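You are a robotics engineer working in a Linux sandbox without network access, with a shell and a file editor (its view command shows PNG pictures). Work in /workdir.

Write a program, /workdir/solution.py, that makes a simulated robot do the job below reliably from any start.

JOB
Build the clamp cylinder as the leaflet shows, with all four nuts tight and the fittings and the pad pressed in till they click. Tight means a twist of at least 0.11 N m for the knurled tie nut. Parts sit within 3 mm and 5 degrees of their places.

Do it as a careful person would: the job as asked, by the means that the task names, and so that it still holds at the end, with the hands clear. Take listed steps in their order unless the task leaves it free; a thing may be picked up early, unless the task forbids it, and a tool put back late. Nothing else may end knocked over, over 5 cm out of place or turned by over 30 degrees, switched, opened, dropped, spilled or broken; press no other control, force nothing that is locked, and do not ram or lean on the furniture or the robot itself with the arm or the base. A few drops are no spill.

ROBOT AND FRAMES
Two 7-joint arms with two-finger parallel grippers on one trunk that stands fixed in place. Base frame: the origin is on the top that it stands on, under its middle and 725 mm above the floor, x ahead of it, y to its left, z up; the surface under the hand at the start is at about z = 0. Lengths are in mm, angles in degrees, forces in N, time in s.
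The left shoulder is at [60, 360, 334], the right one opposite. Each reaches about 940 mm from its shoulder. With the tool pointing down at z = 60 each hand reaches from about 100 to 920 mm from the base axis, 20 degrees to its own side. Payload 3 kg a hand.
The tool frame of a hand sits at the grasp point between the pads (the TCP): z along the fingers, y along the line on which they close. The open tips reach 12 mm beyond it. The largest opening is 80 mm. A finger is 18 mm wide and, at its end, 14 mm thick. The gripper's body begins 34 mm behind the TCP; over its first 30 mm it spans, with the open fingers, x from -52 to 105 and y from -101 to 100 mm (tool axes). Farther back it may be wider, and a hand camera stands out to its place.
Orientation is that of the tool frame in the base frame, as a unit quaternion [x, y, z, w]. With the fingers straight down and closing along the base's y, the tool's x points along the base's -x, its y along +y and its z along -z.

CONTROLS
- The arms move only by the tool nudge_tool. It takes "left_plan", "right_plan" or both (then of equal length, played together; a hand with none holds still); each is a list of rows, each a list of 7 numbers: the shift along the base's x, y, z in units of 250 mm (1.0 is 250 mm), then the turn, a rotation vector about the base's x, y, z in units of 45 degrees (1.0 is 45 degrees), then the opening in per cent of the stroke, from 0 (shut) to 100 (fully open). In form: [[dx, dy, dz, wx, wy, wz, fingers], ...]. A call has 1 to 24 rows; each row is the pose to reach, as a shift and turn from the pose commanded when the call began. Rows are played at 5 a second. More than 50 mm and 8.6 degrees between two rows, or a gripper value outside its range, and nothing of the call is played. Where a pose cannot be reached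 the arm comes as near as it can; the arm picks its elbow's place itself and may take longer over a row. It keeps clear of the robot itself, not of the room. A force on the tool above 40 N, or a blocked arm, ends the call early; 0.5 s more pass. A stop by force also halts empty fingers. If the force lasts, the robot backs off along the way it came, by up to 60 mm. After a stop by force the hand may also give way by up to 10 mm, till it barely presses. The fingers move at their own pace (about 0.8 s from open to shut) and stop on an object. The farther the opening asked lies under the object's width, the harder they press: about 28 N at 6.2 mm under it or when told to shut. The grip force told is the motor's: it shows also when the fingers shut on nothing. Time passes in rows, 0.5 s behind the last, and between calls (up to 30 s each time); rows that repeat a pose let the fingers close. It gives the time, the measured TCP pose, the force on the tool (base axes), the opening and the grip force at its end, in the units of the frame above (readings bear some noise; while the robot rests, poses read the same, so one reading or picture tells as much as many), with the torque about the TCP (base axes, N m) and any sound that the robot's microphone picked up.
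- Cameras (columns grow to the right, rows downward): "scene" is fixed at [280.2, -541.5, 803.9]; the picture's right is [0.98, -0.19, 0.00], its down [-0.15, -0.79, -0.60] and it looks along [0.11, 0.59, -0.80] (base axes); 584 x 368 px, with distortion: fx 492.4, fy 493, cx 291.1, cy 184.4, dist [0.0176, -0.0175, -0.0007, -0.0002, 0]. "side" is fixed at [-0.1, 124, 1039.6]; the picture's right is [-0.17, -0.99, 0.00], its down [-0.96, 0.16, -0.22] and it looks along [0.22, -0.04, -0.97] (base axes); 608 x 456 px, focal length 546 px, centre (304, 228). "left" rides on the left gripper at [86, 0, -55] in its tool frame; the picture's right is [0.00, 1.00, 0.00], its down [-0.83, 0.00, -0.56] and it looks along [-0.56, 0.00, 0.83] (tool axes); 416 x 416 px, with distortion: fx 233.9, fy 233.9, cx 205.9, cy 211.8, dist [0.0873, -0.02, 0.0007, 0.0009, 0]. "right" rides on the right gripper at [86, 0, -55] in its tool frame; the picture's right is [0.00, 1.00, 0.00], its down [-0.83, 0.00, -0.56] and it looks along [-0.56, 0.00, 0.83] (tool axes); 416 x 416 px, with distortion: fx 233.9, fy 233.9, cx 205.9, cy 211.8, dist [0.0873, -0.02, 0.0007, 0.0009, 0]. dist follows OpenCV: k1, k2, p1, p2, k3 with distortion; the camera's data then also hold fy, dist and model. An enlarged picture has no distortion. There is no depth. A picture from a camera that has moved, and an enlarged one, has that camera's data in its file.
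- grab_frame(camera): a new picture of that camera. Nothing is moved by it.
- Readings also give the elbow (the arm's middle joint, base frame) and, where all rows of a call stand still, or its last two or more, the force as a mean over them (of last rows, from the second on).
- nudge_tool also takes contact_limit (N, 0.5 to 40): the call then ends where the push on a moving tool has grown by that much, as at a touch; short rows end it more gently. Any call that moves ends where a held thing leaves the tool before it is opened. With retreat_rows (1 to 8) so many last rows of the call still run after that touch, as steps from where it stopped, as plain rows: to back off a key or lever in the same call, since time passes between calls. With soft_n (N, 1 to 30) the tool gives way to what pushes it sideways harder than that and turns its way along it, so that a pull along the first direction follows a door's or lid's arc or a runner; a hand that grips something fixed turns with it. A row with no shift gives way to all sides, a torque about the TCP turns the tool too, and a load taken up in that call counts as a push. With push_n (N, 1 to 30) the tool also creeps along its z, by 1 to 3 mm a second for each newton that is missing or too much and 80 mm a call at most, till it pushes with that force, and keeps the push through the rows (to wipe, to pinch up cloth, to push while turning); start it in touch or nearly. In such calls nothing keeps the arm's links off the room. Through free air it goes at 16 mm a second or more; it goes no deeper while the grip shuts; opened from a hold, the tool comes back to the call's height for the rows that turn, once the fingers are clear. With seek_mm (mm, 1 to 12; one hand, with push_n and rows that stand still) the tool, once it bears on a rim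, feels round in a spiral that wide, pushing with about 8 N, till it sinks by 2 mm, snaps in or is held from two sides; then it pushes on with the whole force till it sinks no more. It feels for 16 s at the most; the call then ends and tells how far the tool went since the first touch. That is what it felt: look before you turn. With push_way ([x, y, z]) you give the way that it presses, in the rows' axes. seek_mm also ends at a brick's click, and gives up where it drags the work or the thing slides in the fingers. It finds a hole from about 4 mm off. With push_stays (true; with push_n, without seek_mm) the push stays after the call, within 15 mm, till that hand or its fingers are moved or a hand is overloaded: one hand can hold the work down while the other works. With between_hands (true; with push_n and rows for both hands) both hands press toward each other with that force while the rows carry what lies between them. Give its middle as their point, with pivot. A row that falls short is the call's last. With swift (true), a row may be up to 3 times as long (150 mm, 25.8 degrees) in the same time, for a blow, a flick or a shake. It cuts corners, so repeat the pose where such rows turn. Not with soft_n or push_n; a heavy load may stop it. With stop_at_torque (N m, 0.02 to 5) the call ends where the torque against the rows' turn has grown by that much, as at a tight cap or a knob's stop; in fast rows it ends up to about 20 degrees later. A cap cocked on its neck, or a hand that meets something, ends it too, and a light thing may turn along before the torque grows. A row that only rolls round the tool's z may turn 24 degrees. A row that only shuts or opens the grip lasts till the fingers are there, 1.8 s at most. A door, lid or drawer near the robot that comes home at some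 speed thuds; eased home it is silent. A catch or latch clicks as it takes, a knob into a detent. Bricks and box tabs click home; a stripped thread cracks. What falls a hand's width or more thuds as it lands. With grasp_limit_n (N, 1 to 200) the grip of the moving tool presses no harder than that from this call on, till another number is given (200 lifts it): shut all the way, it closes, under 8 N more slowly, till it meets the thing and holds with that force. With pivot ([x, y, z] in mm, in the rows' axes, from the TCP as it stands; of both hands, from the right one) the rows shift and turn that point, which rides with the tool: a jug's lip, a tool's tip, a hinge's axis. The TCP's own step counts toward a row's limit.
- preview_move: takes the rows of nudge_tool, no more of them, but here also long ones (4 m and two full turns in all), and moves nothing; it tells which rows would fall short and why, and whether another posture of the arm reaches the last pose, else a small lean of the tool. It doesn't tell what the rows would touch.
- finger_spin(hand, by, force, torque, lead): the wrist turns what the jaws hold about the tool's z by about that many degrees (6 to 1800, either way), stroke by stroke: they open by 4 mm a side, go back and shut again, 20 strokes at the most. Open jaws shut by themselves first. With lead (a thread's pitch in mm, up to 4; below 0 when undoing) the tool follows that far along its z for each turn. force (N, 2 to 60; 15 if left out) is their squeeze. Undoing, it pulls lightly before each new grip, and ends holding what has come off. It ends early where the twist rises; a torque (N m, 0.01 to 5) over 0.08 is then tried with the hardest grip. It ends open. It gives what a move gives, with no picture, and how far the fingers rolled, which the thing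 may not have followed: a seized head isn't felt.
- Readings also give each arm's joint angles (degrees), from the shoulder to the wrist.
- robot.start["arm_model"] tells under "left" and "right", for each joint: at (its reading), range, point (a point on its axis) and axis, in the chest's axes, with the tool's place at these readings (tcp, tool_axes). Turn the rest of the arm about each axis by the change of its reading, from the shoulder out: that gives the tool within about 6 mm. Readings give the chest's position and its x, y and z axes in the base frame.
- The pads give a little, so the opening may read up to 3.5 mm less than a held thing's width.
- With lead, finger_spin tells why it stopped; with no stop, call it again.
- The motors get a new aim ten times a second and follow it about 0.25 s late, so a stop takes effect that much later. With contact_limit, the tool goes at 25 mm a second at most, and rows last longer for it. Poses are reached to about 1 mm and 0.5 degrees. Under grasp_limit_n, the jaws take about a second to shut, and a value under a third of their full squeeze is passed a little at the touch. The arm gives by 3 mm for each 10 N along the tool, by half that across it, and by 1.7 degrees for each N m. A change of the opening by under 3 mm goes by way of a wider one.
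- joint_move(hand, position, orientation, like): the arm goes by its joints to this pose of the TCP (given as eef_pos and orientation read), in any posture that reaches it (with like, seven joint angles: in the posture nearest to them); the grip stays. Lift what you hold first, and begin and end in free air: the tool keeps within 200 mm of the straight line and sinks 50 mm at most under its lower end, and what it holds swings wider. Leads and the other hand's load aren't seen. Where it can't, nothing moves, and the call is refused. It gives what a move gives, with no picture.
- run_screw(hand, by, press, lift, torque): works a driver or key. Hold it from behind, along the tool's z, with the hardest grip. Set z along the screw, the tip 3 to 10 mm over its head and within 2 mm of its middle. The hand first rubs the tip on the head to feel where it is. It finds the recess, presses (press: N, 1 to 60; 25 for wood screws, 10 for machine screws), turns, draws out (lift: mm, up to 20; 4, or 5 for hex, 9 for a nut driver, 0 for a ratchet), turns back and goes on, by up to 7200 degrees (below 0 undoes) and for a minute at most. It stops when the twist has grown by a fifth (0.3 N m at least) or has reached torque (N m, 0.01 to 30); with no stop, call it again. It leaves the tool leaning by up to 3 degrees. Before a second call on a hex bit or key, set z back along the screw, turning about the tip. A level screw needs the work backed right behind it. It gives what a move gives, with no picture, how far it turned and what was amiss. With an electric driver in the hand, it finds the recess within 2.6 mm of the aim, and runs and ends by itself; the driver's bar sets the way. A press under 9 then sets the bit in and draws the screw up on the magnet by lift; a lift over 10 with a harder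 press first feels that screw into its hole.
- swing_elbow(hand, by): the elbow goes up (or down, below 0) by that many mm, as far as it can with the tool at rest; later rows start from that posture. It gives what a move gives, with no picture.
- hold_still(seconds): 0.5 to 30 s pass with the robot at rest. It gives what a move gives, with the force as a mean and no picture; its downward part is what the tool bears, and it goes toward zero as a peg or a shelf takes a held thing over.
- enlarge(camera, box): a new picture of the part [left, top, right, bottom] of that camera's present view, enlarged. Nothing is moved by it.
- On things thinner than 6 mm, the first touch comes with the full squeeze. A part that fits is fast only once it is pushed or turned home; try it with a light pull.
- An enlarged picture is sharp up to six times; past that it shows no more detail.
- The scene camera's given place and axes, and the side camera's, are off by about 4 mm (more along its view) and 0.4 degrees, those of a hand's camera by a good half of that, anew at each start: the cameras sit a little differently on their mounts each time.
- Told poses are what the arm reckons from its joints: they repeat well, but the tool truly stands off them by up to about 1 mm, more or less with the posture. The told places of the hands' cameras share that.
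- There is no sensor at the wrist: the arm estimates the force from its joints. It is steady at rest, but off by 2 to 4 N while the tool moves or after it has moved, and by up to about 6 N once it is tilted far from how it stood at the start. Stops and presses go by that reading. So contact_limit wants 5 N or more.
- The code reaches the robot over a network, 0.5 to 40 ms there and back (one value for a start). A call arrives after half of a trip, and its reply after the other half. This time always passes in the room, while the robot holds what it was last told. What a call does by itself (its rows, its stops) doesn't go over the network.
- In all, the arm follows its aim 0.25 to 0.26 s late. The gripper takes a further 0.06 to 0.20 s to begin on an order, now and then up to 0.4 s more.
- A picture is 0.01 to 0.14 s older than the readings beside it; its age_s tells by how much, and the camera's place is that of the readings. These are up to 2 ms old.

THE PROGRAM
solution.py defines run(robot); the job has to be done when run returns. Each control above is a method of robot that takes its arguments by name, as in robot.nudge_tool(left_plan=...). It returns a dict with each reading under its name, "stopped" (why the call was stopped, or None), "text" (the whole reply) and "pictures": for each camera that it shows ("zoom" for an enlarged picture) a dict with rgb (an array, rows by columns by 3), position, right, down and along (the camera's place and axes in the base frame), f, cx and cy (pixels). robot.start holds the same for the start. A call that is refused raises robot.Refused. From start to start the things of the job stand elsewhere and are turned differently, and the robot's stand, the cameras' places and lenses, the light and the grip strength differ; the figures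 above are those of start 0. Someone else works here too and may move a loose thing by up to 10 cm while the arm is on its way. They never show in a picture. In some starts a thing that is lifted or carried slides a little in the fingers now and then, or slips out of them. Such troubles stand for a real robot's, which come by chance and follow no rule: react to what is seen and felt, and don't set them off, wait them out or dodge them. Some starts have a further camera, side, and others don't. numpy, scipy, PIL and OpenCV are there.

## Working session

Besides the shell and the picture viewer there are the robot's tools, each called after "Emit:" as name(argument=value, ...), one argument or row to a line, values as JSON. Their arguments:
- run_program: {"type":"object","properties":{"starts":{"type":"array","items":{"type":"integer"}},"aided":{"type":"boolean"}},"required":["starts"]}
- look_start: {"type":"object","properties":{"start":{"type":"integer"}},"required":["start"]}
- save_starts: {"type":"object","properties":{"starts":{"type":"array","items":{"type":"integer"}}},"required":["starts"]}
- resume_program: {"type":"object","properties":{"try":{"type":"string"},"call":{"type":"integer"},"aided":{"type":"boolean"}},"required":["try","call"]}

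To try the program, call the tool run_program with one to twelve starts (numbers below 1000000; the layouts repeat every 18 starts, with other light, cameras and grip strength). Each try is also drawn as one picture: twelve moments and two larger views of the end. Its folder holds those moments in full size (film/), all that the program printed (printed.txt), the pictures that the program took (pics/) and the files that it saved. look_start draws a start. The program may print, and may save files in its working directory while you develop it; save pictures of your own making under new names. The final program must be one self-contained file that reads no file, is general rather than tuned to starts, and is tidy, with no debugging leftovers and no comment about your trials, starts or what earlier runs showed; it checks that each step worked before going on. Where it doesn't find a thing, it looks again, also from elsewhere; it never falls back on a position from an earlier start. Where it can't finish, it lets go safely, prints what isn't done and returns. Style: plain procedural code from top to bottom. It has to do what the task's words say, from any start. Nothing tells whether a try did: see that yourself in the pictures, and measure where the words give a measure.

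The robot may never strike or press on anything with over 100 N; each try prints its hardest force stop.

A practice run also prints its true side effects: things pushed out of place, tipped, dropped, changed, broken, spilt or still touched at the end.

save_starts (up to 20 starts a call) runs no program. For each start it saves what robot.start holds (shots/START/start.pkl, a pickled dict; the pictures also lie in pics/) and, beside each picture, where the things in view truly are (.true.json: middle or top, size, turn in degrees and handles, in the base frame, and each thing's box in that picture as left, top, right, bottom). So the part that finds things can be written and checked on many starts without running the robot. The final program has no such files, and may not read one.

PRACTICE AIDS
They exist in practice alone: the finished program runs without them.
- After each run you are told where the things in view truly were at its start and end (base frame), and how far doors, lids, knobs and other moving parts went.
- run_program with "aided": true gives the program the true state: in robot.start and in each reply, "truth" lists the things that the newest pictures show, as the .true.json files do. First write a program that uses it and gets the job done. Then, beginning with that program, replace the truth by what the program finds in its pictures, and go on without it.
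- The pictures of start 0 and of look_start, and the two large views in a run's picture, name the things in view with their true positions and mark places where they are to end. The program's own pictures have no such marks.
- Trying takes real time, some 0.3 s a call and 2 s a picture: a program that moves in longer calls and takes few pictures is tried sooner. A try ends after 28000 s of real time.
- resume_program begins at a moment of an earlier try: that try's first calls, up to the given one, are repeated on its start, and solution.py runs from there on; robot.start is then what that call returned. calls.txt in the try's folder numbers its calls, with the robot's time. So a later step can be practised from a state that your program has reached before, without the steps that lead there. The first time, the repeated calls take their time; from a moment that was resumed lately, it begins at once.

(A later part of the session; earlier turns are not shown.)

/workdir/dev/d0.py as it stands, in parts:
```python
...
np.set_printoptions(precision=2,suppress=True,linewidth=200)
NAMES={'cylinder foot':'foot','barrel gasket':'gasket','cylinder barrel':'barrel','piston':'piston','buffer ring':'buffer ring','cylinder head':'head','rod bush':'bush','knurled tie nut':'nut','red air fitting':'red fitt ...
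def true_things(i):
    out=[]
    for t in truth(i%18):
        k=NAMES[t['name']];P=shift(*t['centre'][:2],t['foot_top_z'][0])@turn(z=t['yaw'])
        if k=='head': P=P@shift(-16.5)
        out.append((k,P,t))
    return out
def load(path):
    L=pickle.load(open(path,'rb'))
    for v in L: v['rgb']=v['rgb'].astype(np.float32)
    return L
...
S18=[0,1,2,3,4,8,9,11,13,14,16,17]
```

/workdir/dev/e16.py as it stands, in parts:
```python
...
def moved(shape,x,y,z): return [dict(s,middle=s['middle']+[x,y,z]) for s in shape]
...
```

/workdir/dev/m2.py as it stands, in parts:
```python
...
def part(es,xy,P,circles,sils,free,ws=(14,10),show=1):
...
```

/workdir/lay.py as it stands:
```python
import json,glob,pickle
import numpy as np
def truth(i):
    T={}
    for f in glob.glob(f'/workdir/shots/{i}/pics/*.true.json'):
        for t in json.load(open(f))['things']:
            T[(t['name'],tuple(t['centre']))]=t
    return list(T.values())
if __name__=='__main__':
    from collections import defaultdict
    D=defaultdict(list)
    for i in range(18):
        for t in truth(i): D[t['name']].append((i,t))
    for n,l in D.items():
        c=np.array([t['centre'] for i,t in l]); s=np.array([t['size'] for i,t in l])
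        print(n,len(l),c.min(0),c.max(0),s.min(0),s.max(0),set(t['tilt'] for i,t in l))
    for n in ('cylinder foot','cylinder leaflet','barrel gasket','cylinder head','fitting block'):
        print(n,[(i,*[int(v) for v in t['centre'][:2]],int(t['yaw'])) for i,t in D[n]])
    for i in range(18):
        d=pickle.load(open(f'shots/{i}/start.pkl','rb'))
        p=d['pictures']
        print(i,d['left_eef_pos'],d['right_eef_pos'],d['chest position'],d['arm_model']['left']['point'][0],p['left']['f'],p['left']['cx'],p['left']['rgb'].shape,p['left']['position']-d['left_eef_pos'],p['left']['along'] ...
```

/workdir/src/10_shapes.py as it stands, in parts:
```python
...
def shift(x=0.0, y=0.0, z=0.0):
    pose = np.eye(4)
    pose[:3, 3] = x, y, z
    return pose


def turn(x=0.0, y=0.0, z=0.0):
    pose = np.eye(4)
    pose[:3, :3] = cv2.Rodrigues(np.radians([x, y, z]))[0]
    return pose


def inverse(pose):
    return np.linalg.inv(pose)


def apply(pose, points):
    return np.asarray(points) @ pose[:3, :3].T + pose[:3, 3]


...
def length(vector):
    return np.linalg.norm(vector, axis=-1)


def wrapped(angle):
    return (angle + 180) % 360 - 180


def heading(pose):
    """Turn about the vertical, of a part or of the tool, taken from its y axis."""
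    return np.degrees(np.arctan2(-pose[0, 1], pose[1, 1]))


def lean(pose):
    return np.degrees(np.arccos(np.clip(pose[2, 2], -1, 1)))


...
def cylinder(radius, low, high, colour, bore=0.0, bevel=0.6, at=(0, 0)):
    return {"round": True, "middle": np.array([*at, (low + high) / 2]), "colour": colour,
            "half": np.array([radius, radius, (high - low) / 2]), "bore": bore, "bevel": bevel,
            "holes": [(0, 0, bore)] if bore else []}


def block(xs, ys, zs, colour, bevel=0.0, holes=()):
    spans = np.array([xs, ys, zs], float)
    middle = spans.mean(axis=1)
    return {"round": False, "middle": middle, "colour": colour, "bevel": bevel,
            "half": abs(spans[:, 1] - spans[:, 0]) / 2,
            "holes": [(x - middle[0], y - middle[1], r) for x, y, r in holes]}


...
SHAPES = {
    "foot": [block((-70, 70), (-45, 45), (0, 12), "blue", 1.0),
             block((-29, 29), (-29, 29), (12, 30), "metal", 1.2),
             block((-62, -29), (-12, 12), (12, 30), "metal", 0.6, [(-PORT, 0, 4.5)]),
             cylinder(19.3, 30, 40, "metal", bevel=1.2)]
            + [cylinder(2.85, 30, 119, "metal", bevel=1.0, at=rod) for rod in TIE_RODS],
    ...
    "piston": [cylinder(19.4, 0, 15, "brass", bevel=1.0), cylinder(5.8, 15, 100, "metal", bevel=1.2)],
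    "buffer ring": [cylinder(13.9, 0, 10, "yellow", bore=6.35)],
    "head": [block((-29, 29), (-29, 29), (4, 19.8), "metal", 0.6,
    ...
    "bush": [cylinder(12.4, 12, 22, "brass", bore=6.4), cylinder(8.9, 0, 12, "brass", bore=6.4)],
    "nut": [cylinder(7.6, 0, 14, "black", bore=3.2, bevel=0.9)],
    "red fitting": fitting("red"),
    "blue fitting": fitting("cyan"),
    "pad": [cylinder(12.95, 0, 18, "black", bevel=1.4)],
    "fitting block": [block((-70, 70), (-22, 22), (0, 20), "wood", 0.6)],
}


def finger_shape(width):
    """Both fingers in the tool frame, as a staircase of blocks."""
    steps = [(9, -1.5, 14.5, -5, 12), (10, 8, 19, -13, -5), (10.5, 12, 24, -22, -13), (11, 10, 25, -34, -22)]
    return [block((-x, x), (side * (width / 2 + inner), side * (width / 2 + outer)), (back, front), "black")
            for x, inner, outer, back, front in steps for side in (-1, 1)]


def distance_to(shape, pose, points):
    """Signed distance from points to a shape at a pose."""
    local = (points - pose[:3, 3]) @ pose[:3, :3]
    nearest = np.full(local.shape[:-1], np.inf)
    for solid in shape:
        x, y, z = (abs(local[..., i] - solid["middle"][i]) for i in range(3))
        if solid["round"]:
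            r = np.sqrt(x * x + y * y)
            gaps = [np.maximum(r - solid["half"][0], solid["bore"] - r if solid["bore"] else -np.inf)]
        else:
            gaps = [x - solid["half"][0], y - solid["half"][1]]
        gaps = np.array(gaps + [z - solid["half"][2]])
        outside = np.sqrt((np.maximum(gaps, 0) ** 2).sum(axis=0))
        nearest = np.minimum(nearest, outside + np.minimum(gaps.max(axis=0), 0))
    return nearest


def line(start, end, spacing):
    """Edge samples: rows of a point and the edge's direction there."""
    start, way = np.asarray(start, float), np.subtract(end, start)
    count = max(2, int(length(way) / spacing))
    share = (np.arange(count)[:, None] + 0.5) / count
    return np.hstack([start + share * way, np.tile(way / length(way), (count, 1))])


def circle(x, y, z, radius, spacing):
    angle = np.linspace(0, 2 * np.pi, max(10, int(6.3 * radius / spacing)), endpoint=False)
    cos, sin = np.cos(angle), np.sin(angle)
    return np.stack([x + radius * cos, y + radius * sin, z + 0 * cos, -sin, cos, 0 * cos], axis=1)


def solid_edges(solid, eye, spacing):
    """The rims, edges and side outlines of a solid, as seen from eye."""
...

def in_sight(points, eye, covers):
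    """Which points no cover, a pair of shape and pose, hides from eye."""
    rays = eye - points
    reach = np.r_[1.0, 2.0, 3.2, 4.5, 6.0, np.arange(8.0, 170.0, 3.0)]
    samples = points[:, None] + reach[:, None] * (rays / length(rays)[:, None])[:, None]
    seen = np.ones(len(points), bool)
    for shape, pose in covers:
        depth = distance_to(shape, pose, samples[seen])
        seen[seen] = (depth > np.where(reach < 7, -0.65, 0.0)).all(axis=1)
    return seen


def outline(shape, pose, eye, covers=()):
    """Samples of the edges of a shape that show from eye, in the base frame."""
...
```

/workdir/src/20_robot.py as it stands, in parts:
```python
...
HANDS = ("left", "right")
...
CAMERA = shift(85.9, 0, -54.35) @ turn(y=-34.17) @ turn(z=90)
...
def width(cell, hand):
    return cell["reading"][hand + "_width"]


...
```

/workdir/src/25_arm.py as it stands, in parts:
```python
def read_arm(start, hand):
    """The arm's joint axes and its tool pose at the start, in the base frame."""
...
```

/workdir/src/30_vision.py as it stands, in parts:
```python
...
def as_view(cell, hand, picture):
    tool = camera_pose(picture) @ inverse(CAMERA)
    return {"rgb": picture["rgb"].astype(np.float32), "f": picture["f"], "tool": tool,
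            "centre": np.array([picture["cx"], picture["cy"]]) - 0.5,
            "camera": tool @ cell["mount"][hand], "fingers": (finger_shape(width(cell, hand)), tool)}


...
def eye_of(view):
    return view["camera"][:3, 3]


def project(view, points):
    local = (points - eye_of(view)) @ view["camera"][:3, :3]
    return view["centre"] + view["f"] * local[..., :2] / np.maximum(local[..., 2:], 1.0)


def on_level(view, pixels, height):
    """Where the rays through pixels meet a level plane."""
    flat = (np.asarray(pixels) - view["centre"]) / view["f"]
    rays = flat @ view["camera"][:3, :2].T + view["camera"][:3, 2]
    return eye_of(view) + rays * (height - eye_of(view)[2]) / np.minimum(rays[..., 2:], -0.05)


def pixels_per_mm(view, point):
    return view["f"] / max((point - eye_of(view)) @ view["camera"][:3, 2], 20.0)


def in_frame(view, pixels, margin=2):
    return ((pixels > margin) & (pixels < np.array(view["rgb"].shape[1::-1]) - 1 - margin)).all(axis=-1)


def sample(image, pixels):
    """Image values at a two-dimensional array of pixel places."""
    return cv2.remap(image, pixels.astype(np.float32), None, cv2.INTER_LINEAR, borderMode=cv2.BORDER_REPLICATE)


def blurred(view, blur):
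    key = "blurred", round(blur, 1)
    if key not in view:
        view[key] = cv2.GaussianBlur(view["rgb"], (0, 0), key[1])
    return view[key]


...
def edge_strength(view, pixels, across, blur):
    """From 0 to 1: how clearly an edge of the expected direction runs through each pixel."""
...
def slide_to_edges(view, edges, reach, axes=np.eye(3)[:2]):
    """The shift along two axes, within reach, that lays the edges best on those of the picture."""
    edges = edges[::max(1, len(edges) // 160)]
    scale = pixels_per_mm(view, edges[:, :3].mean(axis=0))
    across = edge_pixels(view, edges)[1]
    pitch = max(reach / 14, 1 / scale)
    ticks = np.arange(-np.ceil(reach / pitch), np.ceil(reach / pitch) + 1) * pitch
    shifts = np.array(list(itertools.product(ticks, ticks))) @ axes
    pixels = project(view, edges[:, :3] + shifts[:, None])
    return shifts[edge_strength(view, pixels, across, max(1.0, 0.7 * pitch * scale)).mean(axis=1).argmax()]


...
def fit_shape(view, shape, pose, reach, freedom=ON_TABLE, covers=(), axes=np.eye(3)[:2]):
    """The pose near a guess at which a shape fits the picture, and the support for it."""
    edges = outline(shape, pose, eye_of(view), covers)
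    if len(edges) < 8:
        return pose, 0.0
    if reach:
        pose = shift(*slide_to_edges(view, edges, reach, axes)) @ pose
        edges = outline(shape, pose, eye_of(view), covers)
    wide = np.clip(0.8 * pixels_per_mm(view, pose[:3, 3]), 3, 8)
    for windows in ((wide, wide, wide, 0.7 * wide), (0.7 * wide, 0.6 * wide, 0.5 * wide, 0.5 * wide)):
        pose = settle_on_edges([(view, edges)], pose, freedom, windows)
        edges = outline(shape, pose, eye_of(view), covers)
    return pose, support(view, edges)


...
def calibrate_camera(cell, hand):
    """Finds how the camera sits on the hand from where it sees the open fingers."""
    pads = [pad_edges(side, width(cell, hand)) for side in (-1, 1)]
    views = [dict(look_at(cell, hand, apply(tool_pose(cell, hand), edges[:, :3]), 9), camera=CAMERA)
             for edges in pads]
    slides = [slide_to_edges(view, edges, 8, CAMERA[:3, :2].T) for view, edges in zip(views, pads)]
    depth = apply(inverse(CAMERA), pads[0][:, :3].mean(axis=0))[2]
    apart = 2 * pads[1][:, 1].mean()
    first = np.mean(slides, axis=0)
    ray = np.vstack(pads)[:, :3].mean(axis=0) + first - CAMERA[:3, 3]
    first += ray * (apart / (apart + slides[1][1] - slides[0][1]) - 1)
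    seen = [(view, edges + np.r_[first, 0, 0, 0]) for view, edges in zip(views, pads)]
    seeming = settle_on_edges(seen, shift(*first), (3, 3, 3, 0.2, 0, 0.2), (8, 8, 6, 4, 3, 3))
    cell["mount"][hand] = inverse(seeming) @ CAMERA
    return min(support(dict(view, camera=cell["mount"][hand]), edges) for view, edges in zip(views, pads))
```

View /tmp/m.png

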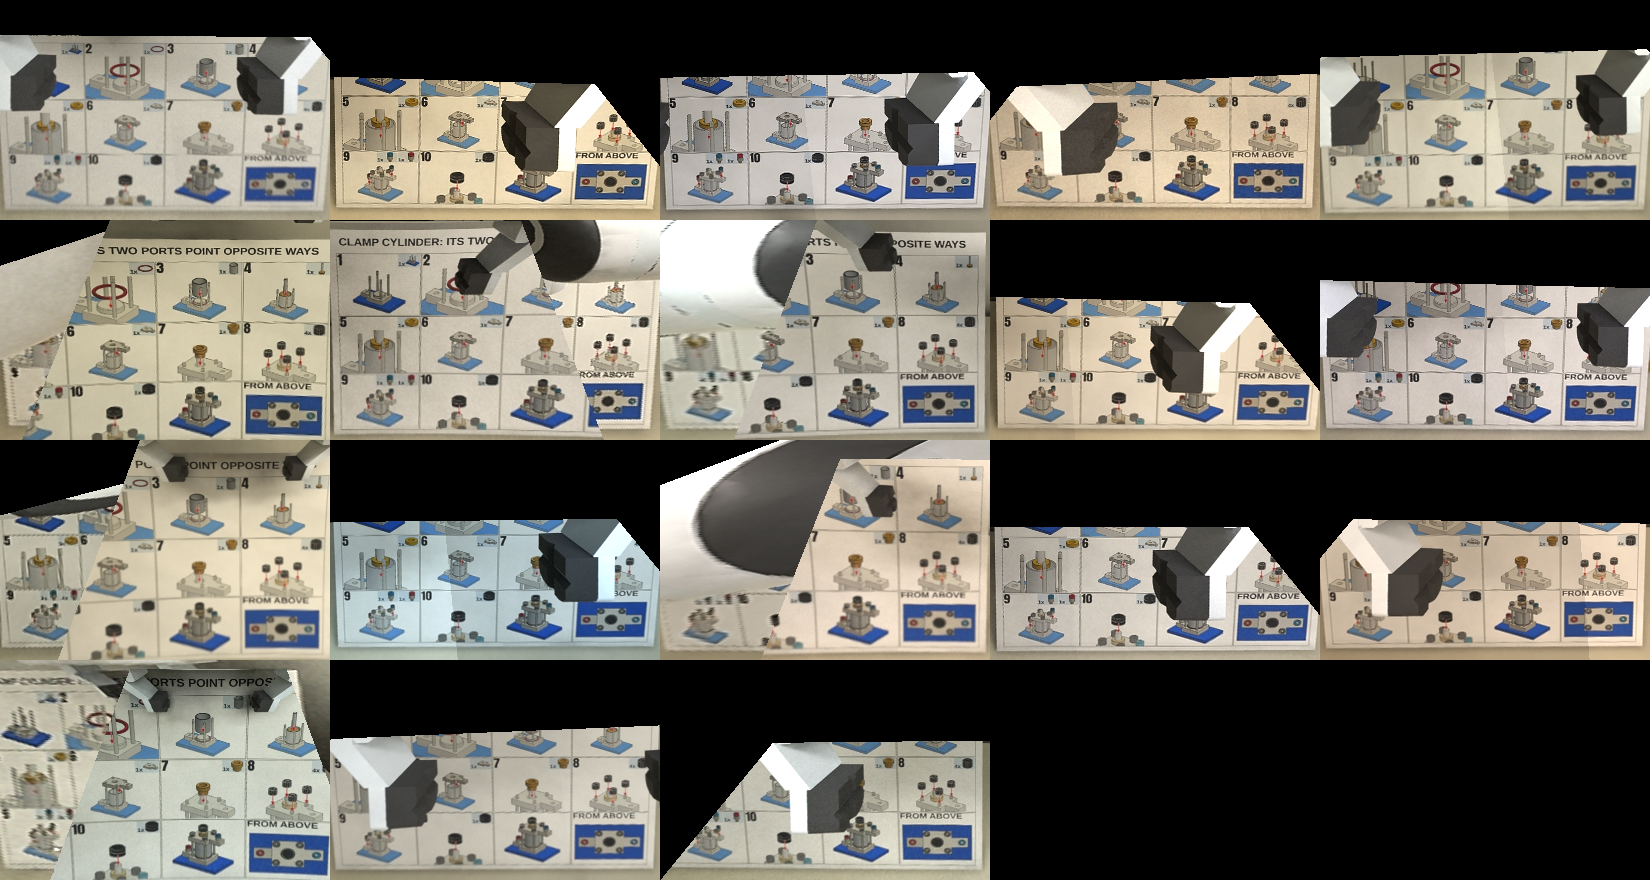

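```bash
cd /workdir && python3 - <<'EOF'
p='src/10_shapes.py';s=open(p).read()
s=s.replace('''    "pad": [cylinder(12.95, 0, 18, "black", bevel=1.4)],
    "fitting block": [block((-70, 70), (-22, 22), (0, 20), "wood", 0.6)],
}
''','''    "pad": [dict(cylinder(12.95, 0, 18, "black", bevel=1.4), socket=6.3)],
    "fitting block": [block((-70, 70), (-22, 22), (0, 20), "wood", 0.6)],
    "gasket rest": [cylinder(42, 0, 4, "metal"), cylinder(26, 4, 9, "metal")],
    "leaflet": [block((0, 322), (-212, 212), (-160, 0), "paper")],
}
RINGS = ("gasket", "barrel", "buffer ring", "nut")
''')
s=s.replace('cylinder(13.9, 0, 10, "yellow", bore=6.35)','cylinder(13.95, 0, 10, "yellow", bore=6.35)').replace('"brass"','"yellow"').replace('cylinder(7.6, 0, 14,','cylinder(7.7, 0, 14,')
s=s.replace('''def distance_to(shape''','''def moved(shape, by):
    return [dict(solid, middle=solid["middle"] + by) for solid in shape]


def corners(shape):
    signs = np.array(list(itertools.product((-1, 1), repeat=3)))
    return np.vstack([solid["middle"] + signs * solid["half"] for solid in shape])


def distance_to(shape''')
s=s.replace('''    if solid["round"]:
        radius = solid["half"][0]
''','''    if "socket" in solid:
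        edges.append(circle(0, 0, -z, solid["socket"], spacing))
    if solid["round"]:
        radius = solid["half"][0]
''')
s=s.replace('''def in_sight(points''','''def rim_points(shape, spacing):
    return np.vstack([solid_edges(solid, solid["middle"], spacing) for solid in shape])[:, :3]


def resting_poses(kind):
    """The ways in which a part can rest on the table, upright first."""
    if kind == "gasket":
        return [shift(z=12), shift()]
    turns = {"foot": [], "fitting block": [], "piston": [turn(y=99.1)],
             "head": [turn(y=180), turn(y=-90), turn(x=90), turn(x=-90)]}
    turns = turns.get(kind, [turn(y=90)] if kind in RINGS else [turn(y=90), turn(y=180)])
    points = rim_points(SHAPES[kind], 2)
    return [shift()] + [shift(z=0.3 - apply(pose, points)[:, 2].min()) @ pose for pose in turns]


def in_sight(points''')
open(p,'w').write(s)
p='src/30_vision.py';s=open(p).read()
s=s.replace('''    """The shift along two axes, within reach, that lays the edges best on those of the picture."""
    edges = edges[::max(1, len(edges) // 160)]''','''    """The shift along two axes, within reach, that lays the edges best on those of the picture, and its score."""
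    edges = edges[::max(1, len(edges) // 120)]''')
s=s.replace('''    return shifts[edge_strength(view, pixels, across, max(1.0, 0.7 * pitch * scale)).mean(axis=1).argmax()]
''','''    scores = edge_strength(view, pixels, across, max(1.0, round(1.4 * pitch * scale) / 2)).mean(axis=1)
    return shifts[scores.argmax()], scores.max()
''').replace('pitch = max(reach / 14, 1 / scale)','pitch = max(reach / 10, 1 / scale)')
s=s.replace('shift(*slide_to_edges(view, edges, reach, axes)) @ pose','shift(*slide_to_edges(view, edges, reach, axes)[0]) @ pose')
s=s.replace('slide_to_edges(view, edges, 8, CAMERA[:3, :2].T) for','slide_to_edges(view, edges, 8, CAMERA[:3, :2].T)[0] for')
s=s.replace('''    depth = apply(inverse(CAMERA), pads[0][:, :3].mean(axis=0))[2]
''','')
s=s.replace('''"camera": tool @ cell["mount"][hand], "fingers": (finger_shape(width(cell, hand)), tool)}''','''"camera": tool @ cell["mount"][hand], "fingers": (finger_shape(width(cell, hand)), tool),
            "table": cell["table colour"].get(hand)}''')
open(p,'w').write(s)
EOF
cat > src/40_finding.py <<'EOF'
# ---------------------------------------------------------------- finding things

WELL_SEEN = 0.33
LEAFLET_SLOPE = turn(y=-55.6)
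ROBOT_STAND = [cylinder(52, 0, 100, "black"), cylinder(45, 100, 700, "black"),
               block((0, 82), (-27, 27), (95, 135), "black")]
GRIPPER_BODY = [block((-24, 24), (-103, 103), (-105, -32), "metal")]


def colour_mask(view, colour):
    """The pixels of one colour, judged against the table's. Metal shows by its edges alone."""
    tone = np.log((blurred(view, 0.8) + 4) / (view["table"] + 4))
    red, yellow, light = tone[..., 0] - tone[..., 1], tone[..., 1] - tone[..., 2], tone.mean(axis=2)
    plain = (abs(red) < 0.2) & (abs(yellow + 0.05) < 0.27)
    if colour == "metal":
        light = cv2.GaussianBlur(light, (0, 0), max(0.7, view["f"] / 700))
        contrast = cv2.morphologyEx(light, cv2.MORPH_GRADIENT, np.ones((3 + 2 * int(view["f"] / 600),) * 2))
        return plain & (contrast > 0.11)
    return {"red": (red > 0.28) & (yellow < 0.1),
            "cyan": red < -0.33,
            "blue": yellow < -0.28,
            "yellow": yellow > 0.24,
            "wood": (red > 0.07) & (yellow > 0.05) & (yellow < 0.4),
            "black": plain & (light < np.median(light) - 0.42)}[colour]


def patches(view, colour):
    """Patches of a colour: the middle in pixels, its place at half a part's height and its radius."""
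    mask = colour_mask(view, colour).astype(np.uint8)
    mask = cv2.morphologyEx(mask, cv2.MORPH_CLOSE, np.ones((5, 5) if colour in ("metal", "blue") else (3, 3)))
    found = []
    for contour in cv2.findContours(mask, cv2.RETR_LIST, cv2.CHAIN_APPROX_NONE)[0]:
        pixel, radius = cv2.minEnclosingCircle(contour)
        spot = on_level(view, pixel, 12)
        radius = (radius + 0.5) / pixels_per_mm(view, spot)
        if cv2.contourArea(contour, oriented=True) < -4 and 3.5 < radius < 130:
            found.append((np.array(pixel), spot, radius))
    return sorted(found, key=lambda patch: -patch[2])


def kinds_like(colour, radius):
    """The parts that can show as a patch of this colour and size."""
    return [kind for kind, shape in SHAPES.items() if shape[0]["colour"] == colour and kind != "gasket rest"
            and 0.5 * shape[0]["half"].max() < radius < 1.5 * length(np.ptp(corners(shape), axis=0)) / 2 + 5]


def colour_share(view, kind, pose):
    """How much of a part's first solid shows in its own colour."""
    solid = SHAPES[kind][0]
    if solid["colour"] == "metal":
        return 1.0
    grid = np.array(list(itertools.product(np.linspace(-0.9, 0.9, 9), repeat=3)))
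    points = apply(pose, solid["middle"] + grid * solid["half"])
    pixels = project(view, points[distance_to([solid], pose, points) < 0])
    return sample(colour_mask(view, solid["colour"]).astype(np.float32), pixels[None]).mean()


def spun(pose, about, angle):
    return shift(*about) @ turn(z=angle) @ shift(*-about) @ pose


def search_pose(view, shape, guesses, reach, covers):
    """Guesses, each slid to where it fits best, with their scores, the best first."""
    slid = []
    for pose in guesses:
        edges = outline(shape, pose, eye_of(view), covers)
        step, score = slide_to_edges(view, edges, reach) if len(edges) > 8 else (np.zeros(3), 0)
        slid.append((shift(*step) @ pose, score))
    return sorted(slid, key=lambda pair: -pair[1])


def fit_resting(view, kind, resting, pixel, covers):
    """The best pose and its support for a part that rests in a given way with its first solid near a pixel."""
    shape = SHAPES[kind]
    middle = shape[0]["middle"]
    spot = on_level(view, pixel, apply(resting, middle)[2])
    pose = shift(*spot - apply(resting, middle)) @ resting
    reach = 22 if shape[0]["colour"] == "metal" else 5 + shape[0]["half"].max() / 4
    if shape[0]["round"] and abs(resting[2, 2]) > 0.9:
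        guesses = search_pose(view, shape, [pose], reach, covers)
    else:
        guesses = search_pose(view, shape, [spun(pose, spot, a) for a in range(0, 360, 15)], reach, covers)[:3]
        for step in (5, 1.7):
            guesses = [search_pose(view, shape, [spun(pose, apply(pose, middle), a) for a in (-step, 0, step)],
                                   reach * step / 10, covers)[0] for pose, _ in guesses]
    return max((fit_shape(view, shape, pose, 3, covers=covers) for pose, _ in guesses), key=lambda pair: pair[1])


def evidence(view, kind, pose, borne_out, covers):
    """Grows with the length of the edges that a fit explains, so that fuller explanations win."""
    edges = outline(SHAPES[kind], pose, eye_of(view), covers)
    cells = np.round(project(view, edges[:, :3]) / (3 * pixels_per_mm(view, pose[:3, 3])))
    return (borne_out - 0.25) * len(np.unique(cells, axis=0))


def recognise(view, kinds, pixel, covers):
    """The thing of one of these kinds that shows at a pixel, or None."""
    fits = []
    for fallen in (False, True):
        for kind in kinds:
            for resting in resting_poses(kind):
                if (lean(resting) > 1) == fallen:
                    pose, borne_out = fit_resting(view, kind, resting, pixel, covers)
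                    if borne_out > WELL_SEEN and colour_share(view, kind, pose) > 0.2:
                        fits.append((evidence(view, kind, pose, borne_out, covers), borne_out, kind, pose))
        if any(fit[1] > 0.58 for fit in fits):
            break
    if not fits:
        return None
    _, borne_out, kind, pose = max(fits, key=lambda fit: fit[0])
    return {"kind": kind, "pose": pose, "support": borne_out}


def find_leaflet(view):
    """The leaflet's pose and the support for it, from its blue panel and the lines between its panels."""
    lines = [line((x, -205, 0), (x, 205, 0), 8) for x in (0, 94, 179)]
    lines += [line((8, y, 0), (240, y, 0), 8) for y in (-208, -102, 0, 102, 208)]
    lines, panel = np.vstack(lines), apply(LEAFLET_SLOPE, [42, -153, 0])
    best = None, 0.0
    for pixel, _, radius in patches(view, "blue"):
        for yaw in range(-30, 31, 2) if 35 < radius < 85 else ():
            pose = shift(*on_level(view, pixel, panel[2])) @ turn(z=yaw) @ shift(*-panel) @ LEAFLET_SLOPE
            edges = np.hstack([apply(pose, lines[:, :3]), lines[:, 3:] @ pose[:3, :3].T])
            edges = edges[in_frame(view, project(view, edges[:, :3]))]
            if len(edges) > 60:
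                step, score = slide_to_edges(view, edges, 20)
                best = max(best, (shift(*step) @ pose, score), key=lambda pair: pair[1])
    return best


def things_of(cell, kind):
    return [thing for thing in cell["things"] if thing["kind"] == kind]


def forget(cell, thing):
    cell["things"] = [other for other in cell["things"] if other is not thing]


def shape_of(cell, thing):
    """A thing's shape; that of the foot takes in the parts built onto it."""
    built = cell["built"] if thing["kind"] == "foot" else []
    return SHAPES[thing["kind"]] + [solid for part in built for solid in moved(SHAPES[part["kind"]], part["at"])]


def surroundings(cell, but=None):
    """Pairs of shape and pose for all that stands on the table."""
    bases = [cylinder(92, 0, 150, "metal", at=arm["point"][0, :2] - [12, 0]) for arm in cell["arm"].values()]
    return [(ROBOT_STAND + bases, shift())] + [(shape_of(cell, thing), thing["pose"])
                                               for thing in cell["things"] if thing is not but]


def accounted_for(cell, view, spot):
    """Whether the ray to a spot meets the hand or something known."""
    ray = spot + np.linspace(-0.03, 0.9, 200)[:, None] * (eye_of(view) - spot)
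    covers = [view["fingers"], (GRIPPER_BODY, view["tool"])] + surroundings(cell)
    return any(distance_to([dict(solid, bore=0) for solid in shape], pose, ray).min() < 2.5
               for shape, pose in covers if shape[0] is not SHAPES["gasket rest"][0])


def still_there(cell, view, thing):
    """False if the picture shows the thing's place well, but not the thing."""
    shape, pose = shape_of(cell, thing), thing["pose"]
    covers = [view["fingers"], (GRIPPER_BODY, view["tool"])] + surroundings(cell, thing)
    points = apply(pose, corners(shape[:1]))
    if not in_frame(view, project(view, points)).all() or in_sight(points, eye_of(view), covers).mean() < 0.7:
        return True
    if shape[0]["colour"] != "metal" and shape[0]["half"][0] < 20:
        return colour_share(view, thing["kind"], pose) > 0.2
    return slide_to_edges(view, outline(shape, pose, eye_of(view)), 3)[1] > 0.27


def scan(cell, hand, near=None):
    """Brings the list of things up to date with what a hand's camera sees, or with that near one spot."""
    whole = take_view(cell, hand, [0, 0, *cell["lens"][hand]["rgb"].shape[1::-1]])
    if whole["table"] is None:
        whole["table"] = cell["table colour"][hand] = np.median(whole["rgb"][:240].reshape(-1, 3), axis=0)
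    if near is None:
        pose, borne_out = find_leaflet(whole)
        if borne_out > WELL_SEEN:
            for old in things_of(cell, "leaflet"):
                forget(cell, old)
            cell["things"].append({"kind": "leaflet", "pose": pose, "support": borne_out})

    def matters(spot):
        within = length(spot[:2] - eye_of(whole)[:2]) < 1.5 * eye_of(whole)[2] and 0 < spot[0] < WALL
        return within and (near is None or length(spot[:2] - near[:2]) < 140)

    for thing in cell["things"]:
        if thing["kind"] not in ("leaflet", "gasket rest") and matters(thing["pose"][:3, 3]):
            if not still_there(cell, whole, thing):
                forget(cell, thing)
    for colour in ("blue", "wood", "red", "cyan", "yellow", "metal", "black"):
        for pixel, spot, radius in patches(whole, colour):
            kinds = kinds_like(colour, radius)
            if kinds and matters(spot) and not accounted_for(cell, whole, spot):
                size = max(length(np.ptp(corners(SHAPES[kind]), axis=0)) for kind in kinds)
                view = look_at(cell, hand, spot, 12 + 0.6 * size)
                thing = recognise(view, kinds, project(view, spot), [view["fingers"]])
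                if thing:
                    note(cell, thing)


def note(cell, thing):
    """Lists a thing; it replaces the oldest of its kind once there would be too many."""
    for old in things_of(cell, thing["kind"])[:-3 if thing["kind"] == "nut" else None]:
        forget(cell, old)
    cell["things"].append(thing)
    if thing["kind"] == "gasket" and thing["pose"][2, 3] > 6:
        note(cell, {"kind": "gasket rest", "pose": shift(*thing["pose"][:2, 3]), "support": thing["support"]})


EOF
echo 'WALL = 735.0' > src/45_tmp.py
cat > dev/t3.py <<'EOF'
exec(open('/workdir/dev/d0.py').read())
tiles=[]
for i in ([int(a) for a in sys.argv[1:]] or S18):
    L=load(f'/workdir/runs/018_start{i}/log.pkl');d=pickle.load(open(f'/workdir/shots/{i}/start.pkl','rb'))
    cell={'things':[],'built':[],'table colour':{},'arm':{h:read_arm(d,h) for h in HANDS},'lens':d['pictures']}
    n=[0]
    def take_view(cell,hand,box): return dict(L[4 if hand=='left' else 9],table=None)
    def look_at(cell,hand,spot,m):
        w=4 if hand=='left' else 9;n[0]+=1
        v=min(L[w+1:w+5],key=lambda v:abs(project(v,spot)-208).max());v['table']=cell['table colour'][hand];return v
    t=time.time()
    for h in HANDS: scan(cell,h)
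    out=[];TT=true_things(i);used=set()
    for th in cell['things']:
        if th['kind']=='gasket rest': continue
        P=th['pose']
        if th['kind']=='leaflet': P=P@inverse(LEAFLET_SLOPE)@shift(96.5)@turn(z=-90)
        c=[(length(P[:2,3]-Q[:2,3]),j,Q) for j,(k,Q,_) in enumerate(TT) if k==th['kind']]
        if not c: out.append('%s notruth'%th['kind']);continue
        e,j,Q=min(c,key=lambda x:x[0]);used.add(j)
        a=wrapped(heading(P)-heading(Q)) if th['kind'] in('foot','head','leaflet') else 0
        out.append('%s %.2f'%(th['kind'][:6],th['support'])+(' ERR %.0f %.0f lean %.0f'%(e,a,lean(P)) if e>4 or abs(a)>2 or lean(P)>1 else ''))
    print(i,n,round(time.time()-t),'|',', '.join(out),'MISSING',[k for j,(k,_,_) in enumerate(TT) if j not in used and k!='gasket rest'],flush=True)
EOF
(python3 dev/t3.py 0 1 2 3 4 8 > /tmp/a.txt 2>&1 & python3 dev/t3.py 9 11 13 14 16 17 > /tmp/b.txt 2>&1; wait); cat /tmp/a.txt /tmp/b.txt
```

```text
0 [24] 22 | foot 0.70, fittin 0.68, gasket 0.85, red fi 0.57, piston 0.67, barrel 0.61, nut 0.83, nut 0.82, leafle 0.40 ERR 53 -17 lean 0, blue f 0.57, buffer 0.72 ERR 235 0 lean 0, head 0.79, pad 0.33 ERR 402 0 lean 180, nut 0.79, nut 0.75 MISSING ['bush']
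1 [27] 28 | foot 0.77, gasket 0.81 ERR 6 0 lean 0, piston 0.61, pad 0.84, nut 0.85, nut 0.84, leafle 0.52 ERR 6 0 lean 0, fittin 0.67, red fi 0.56, blue f 0.58, buffer 0.80 ERR 395 0 lean 0, head 0.71, barrel 0.86, nut 0.69, nut 0.79 MISSING ['bush']
2 [25] 22 | foot 0.74, fittin 0.71, gasket 0.83, red fi 0.67, piston 0.69, barrel 0.87, pad 0.80, nut 0.83, nut 0.80, leafle 0.59 ERR 4 1 lean 0, blue f 0.64, buffer 0.75 ERR 603 0 lean 0, head 0.77, nut 0.43 ERR 427 0 lean 90, nut 0.82 MISSING ['bush', 'nut']
3 [26] 26 | leafle 0.41, foot 0.72, fittin 0.70, gasket 0.83, red fi 0.63, blue f 0.66, piston 0.78, bush 0.73, buffer 0.88, head 0.89, pad 0.71, nut 0.76, nut 0.81, barrel 0.35 ERR 222 0 lean 90, nut 0.77, nut 0.34 ERR 556 0 lean 90 MISSING ['nut']
4 [32] 23 | foot 0.71, gasket 0.82 ERR 8 0 lean 0, red fi 0.70, piston 0.69, nut 0.81, leafle 0.35 ERR 93 -22 lean 0, fittin 0.68, blue f 0.67, buffer 0.73 ERR 588 0 lean 0, head 0.78, barrel 0.52 ERR 406 0 lean 90, pad 0.37 ERR 359 0 lean 0, nut 0.79, nut 0.77, nut 0.80 MISSING ['bush']
8 [25] 22 | foot 0.75, gasket 0.84 ERR 9 0 lean 0, piston 0.80, buffer 0.88, head 0.89, pad 0.81, nut 0.84, leafle 0.55 ERR 5 0 lean 0, fittin 0.70, red fi 0.76, blue f 0.66, bush 0.69, barrel 0.78, nut 0.81, nut 0.78, nut 0.71 MISSING []
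9 [26] 34 | leafle 0.49, foot 0.76, gasket 0.84, blue f 0.59, piston 0.69, buffer 0.85, pad 0.82, nut 0.83, nut 0.77, fittin 0.63, head 0.77, barrel 0.38 ERR 300 0 lean 90, nut 0.76 MISSING ['bush', 'nut', 'red fitting']
11 [29] 27 | foot 0.71, gasket 0.85 ERR 4 0 lean 0, red fi 0.67, blue f 0.71, piston 0.76, pad 0.62, nut 0.79, nut 0.80, nut 0.79, leafle 0.42 ERR 17 1 lean 0, fittin 0.64, bush 0.66, barrel 0.68, head 0.80, nut 0.53 ERR 199 0 lean 90 MISSING ['buffer ring', 'nut']
13 [22] 16 | foot 0.63 ERR 2 180 lean 0, gasket 0.85, blue f 0.73, piston 0.81, pad 0.82, leafle 0.58, fittin 0.68, red fi 0.67, buffer 0.83 ERR 363 0 lean 0, barrel 0.85, head 0.72, nut 0.79, nut 0.68, nut 0.84, nut 0.52 ERR 191 0 lean 90 MISSING ['bush', 'nut']
14 [28] 26 | leafle 0.49, foot 0.76, fittin 0.70, gasket 0.81, red fi 0.68, blue f 0.62, piston 0.78, buffer 0.85, bush 0.83, barrel 0.72, pad 0.74, nut 0.81, nut 0.82, nut 0.81, head 0.47 ERR 786 -27 lean 90, nut 0.39 ERR 175 0 lean 90 MISSING ['nut']
16 [30] 30 | leafle 0.46 ERR 5 1 lean 0, fittin 0.76, gasket 0.86, red fi 0.66, blue f 0.78, bush 0.69, buffer 0.84, piston 0.81, head 0.85, barrel 0.56 ERR 718 0 lean 90, pad 0.35 ERR 30 0 lean 90, nut 0.53 ERR 17 0 lean 90, nut 0.83, nut 0.72, nut 0.43 ERR 570 0 lean 90 MISSING ['foot', 'nut']
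17 [32] 34 | foot 0.71, fitting block notruth, gasket 0.83, blue f 0.82, bush 0.77, buffer 0.87, piston 0.79, barrel 0.48 ERR 346 0 lean 90, nut 0.84, nut 0.64, leafle 0.40 ERR 794 1 lean 0, red fi 0.66, head 0.44 ERR 445 8 lean 90, nut 0.48 ERR 180 0 lean 0, nut 0.34 ERR 216 0 lean 90 MISSING ['nut', 'pad']
```

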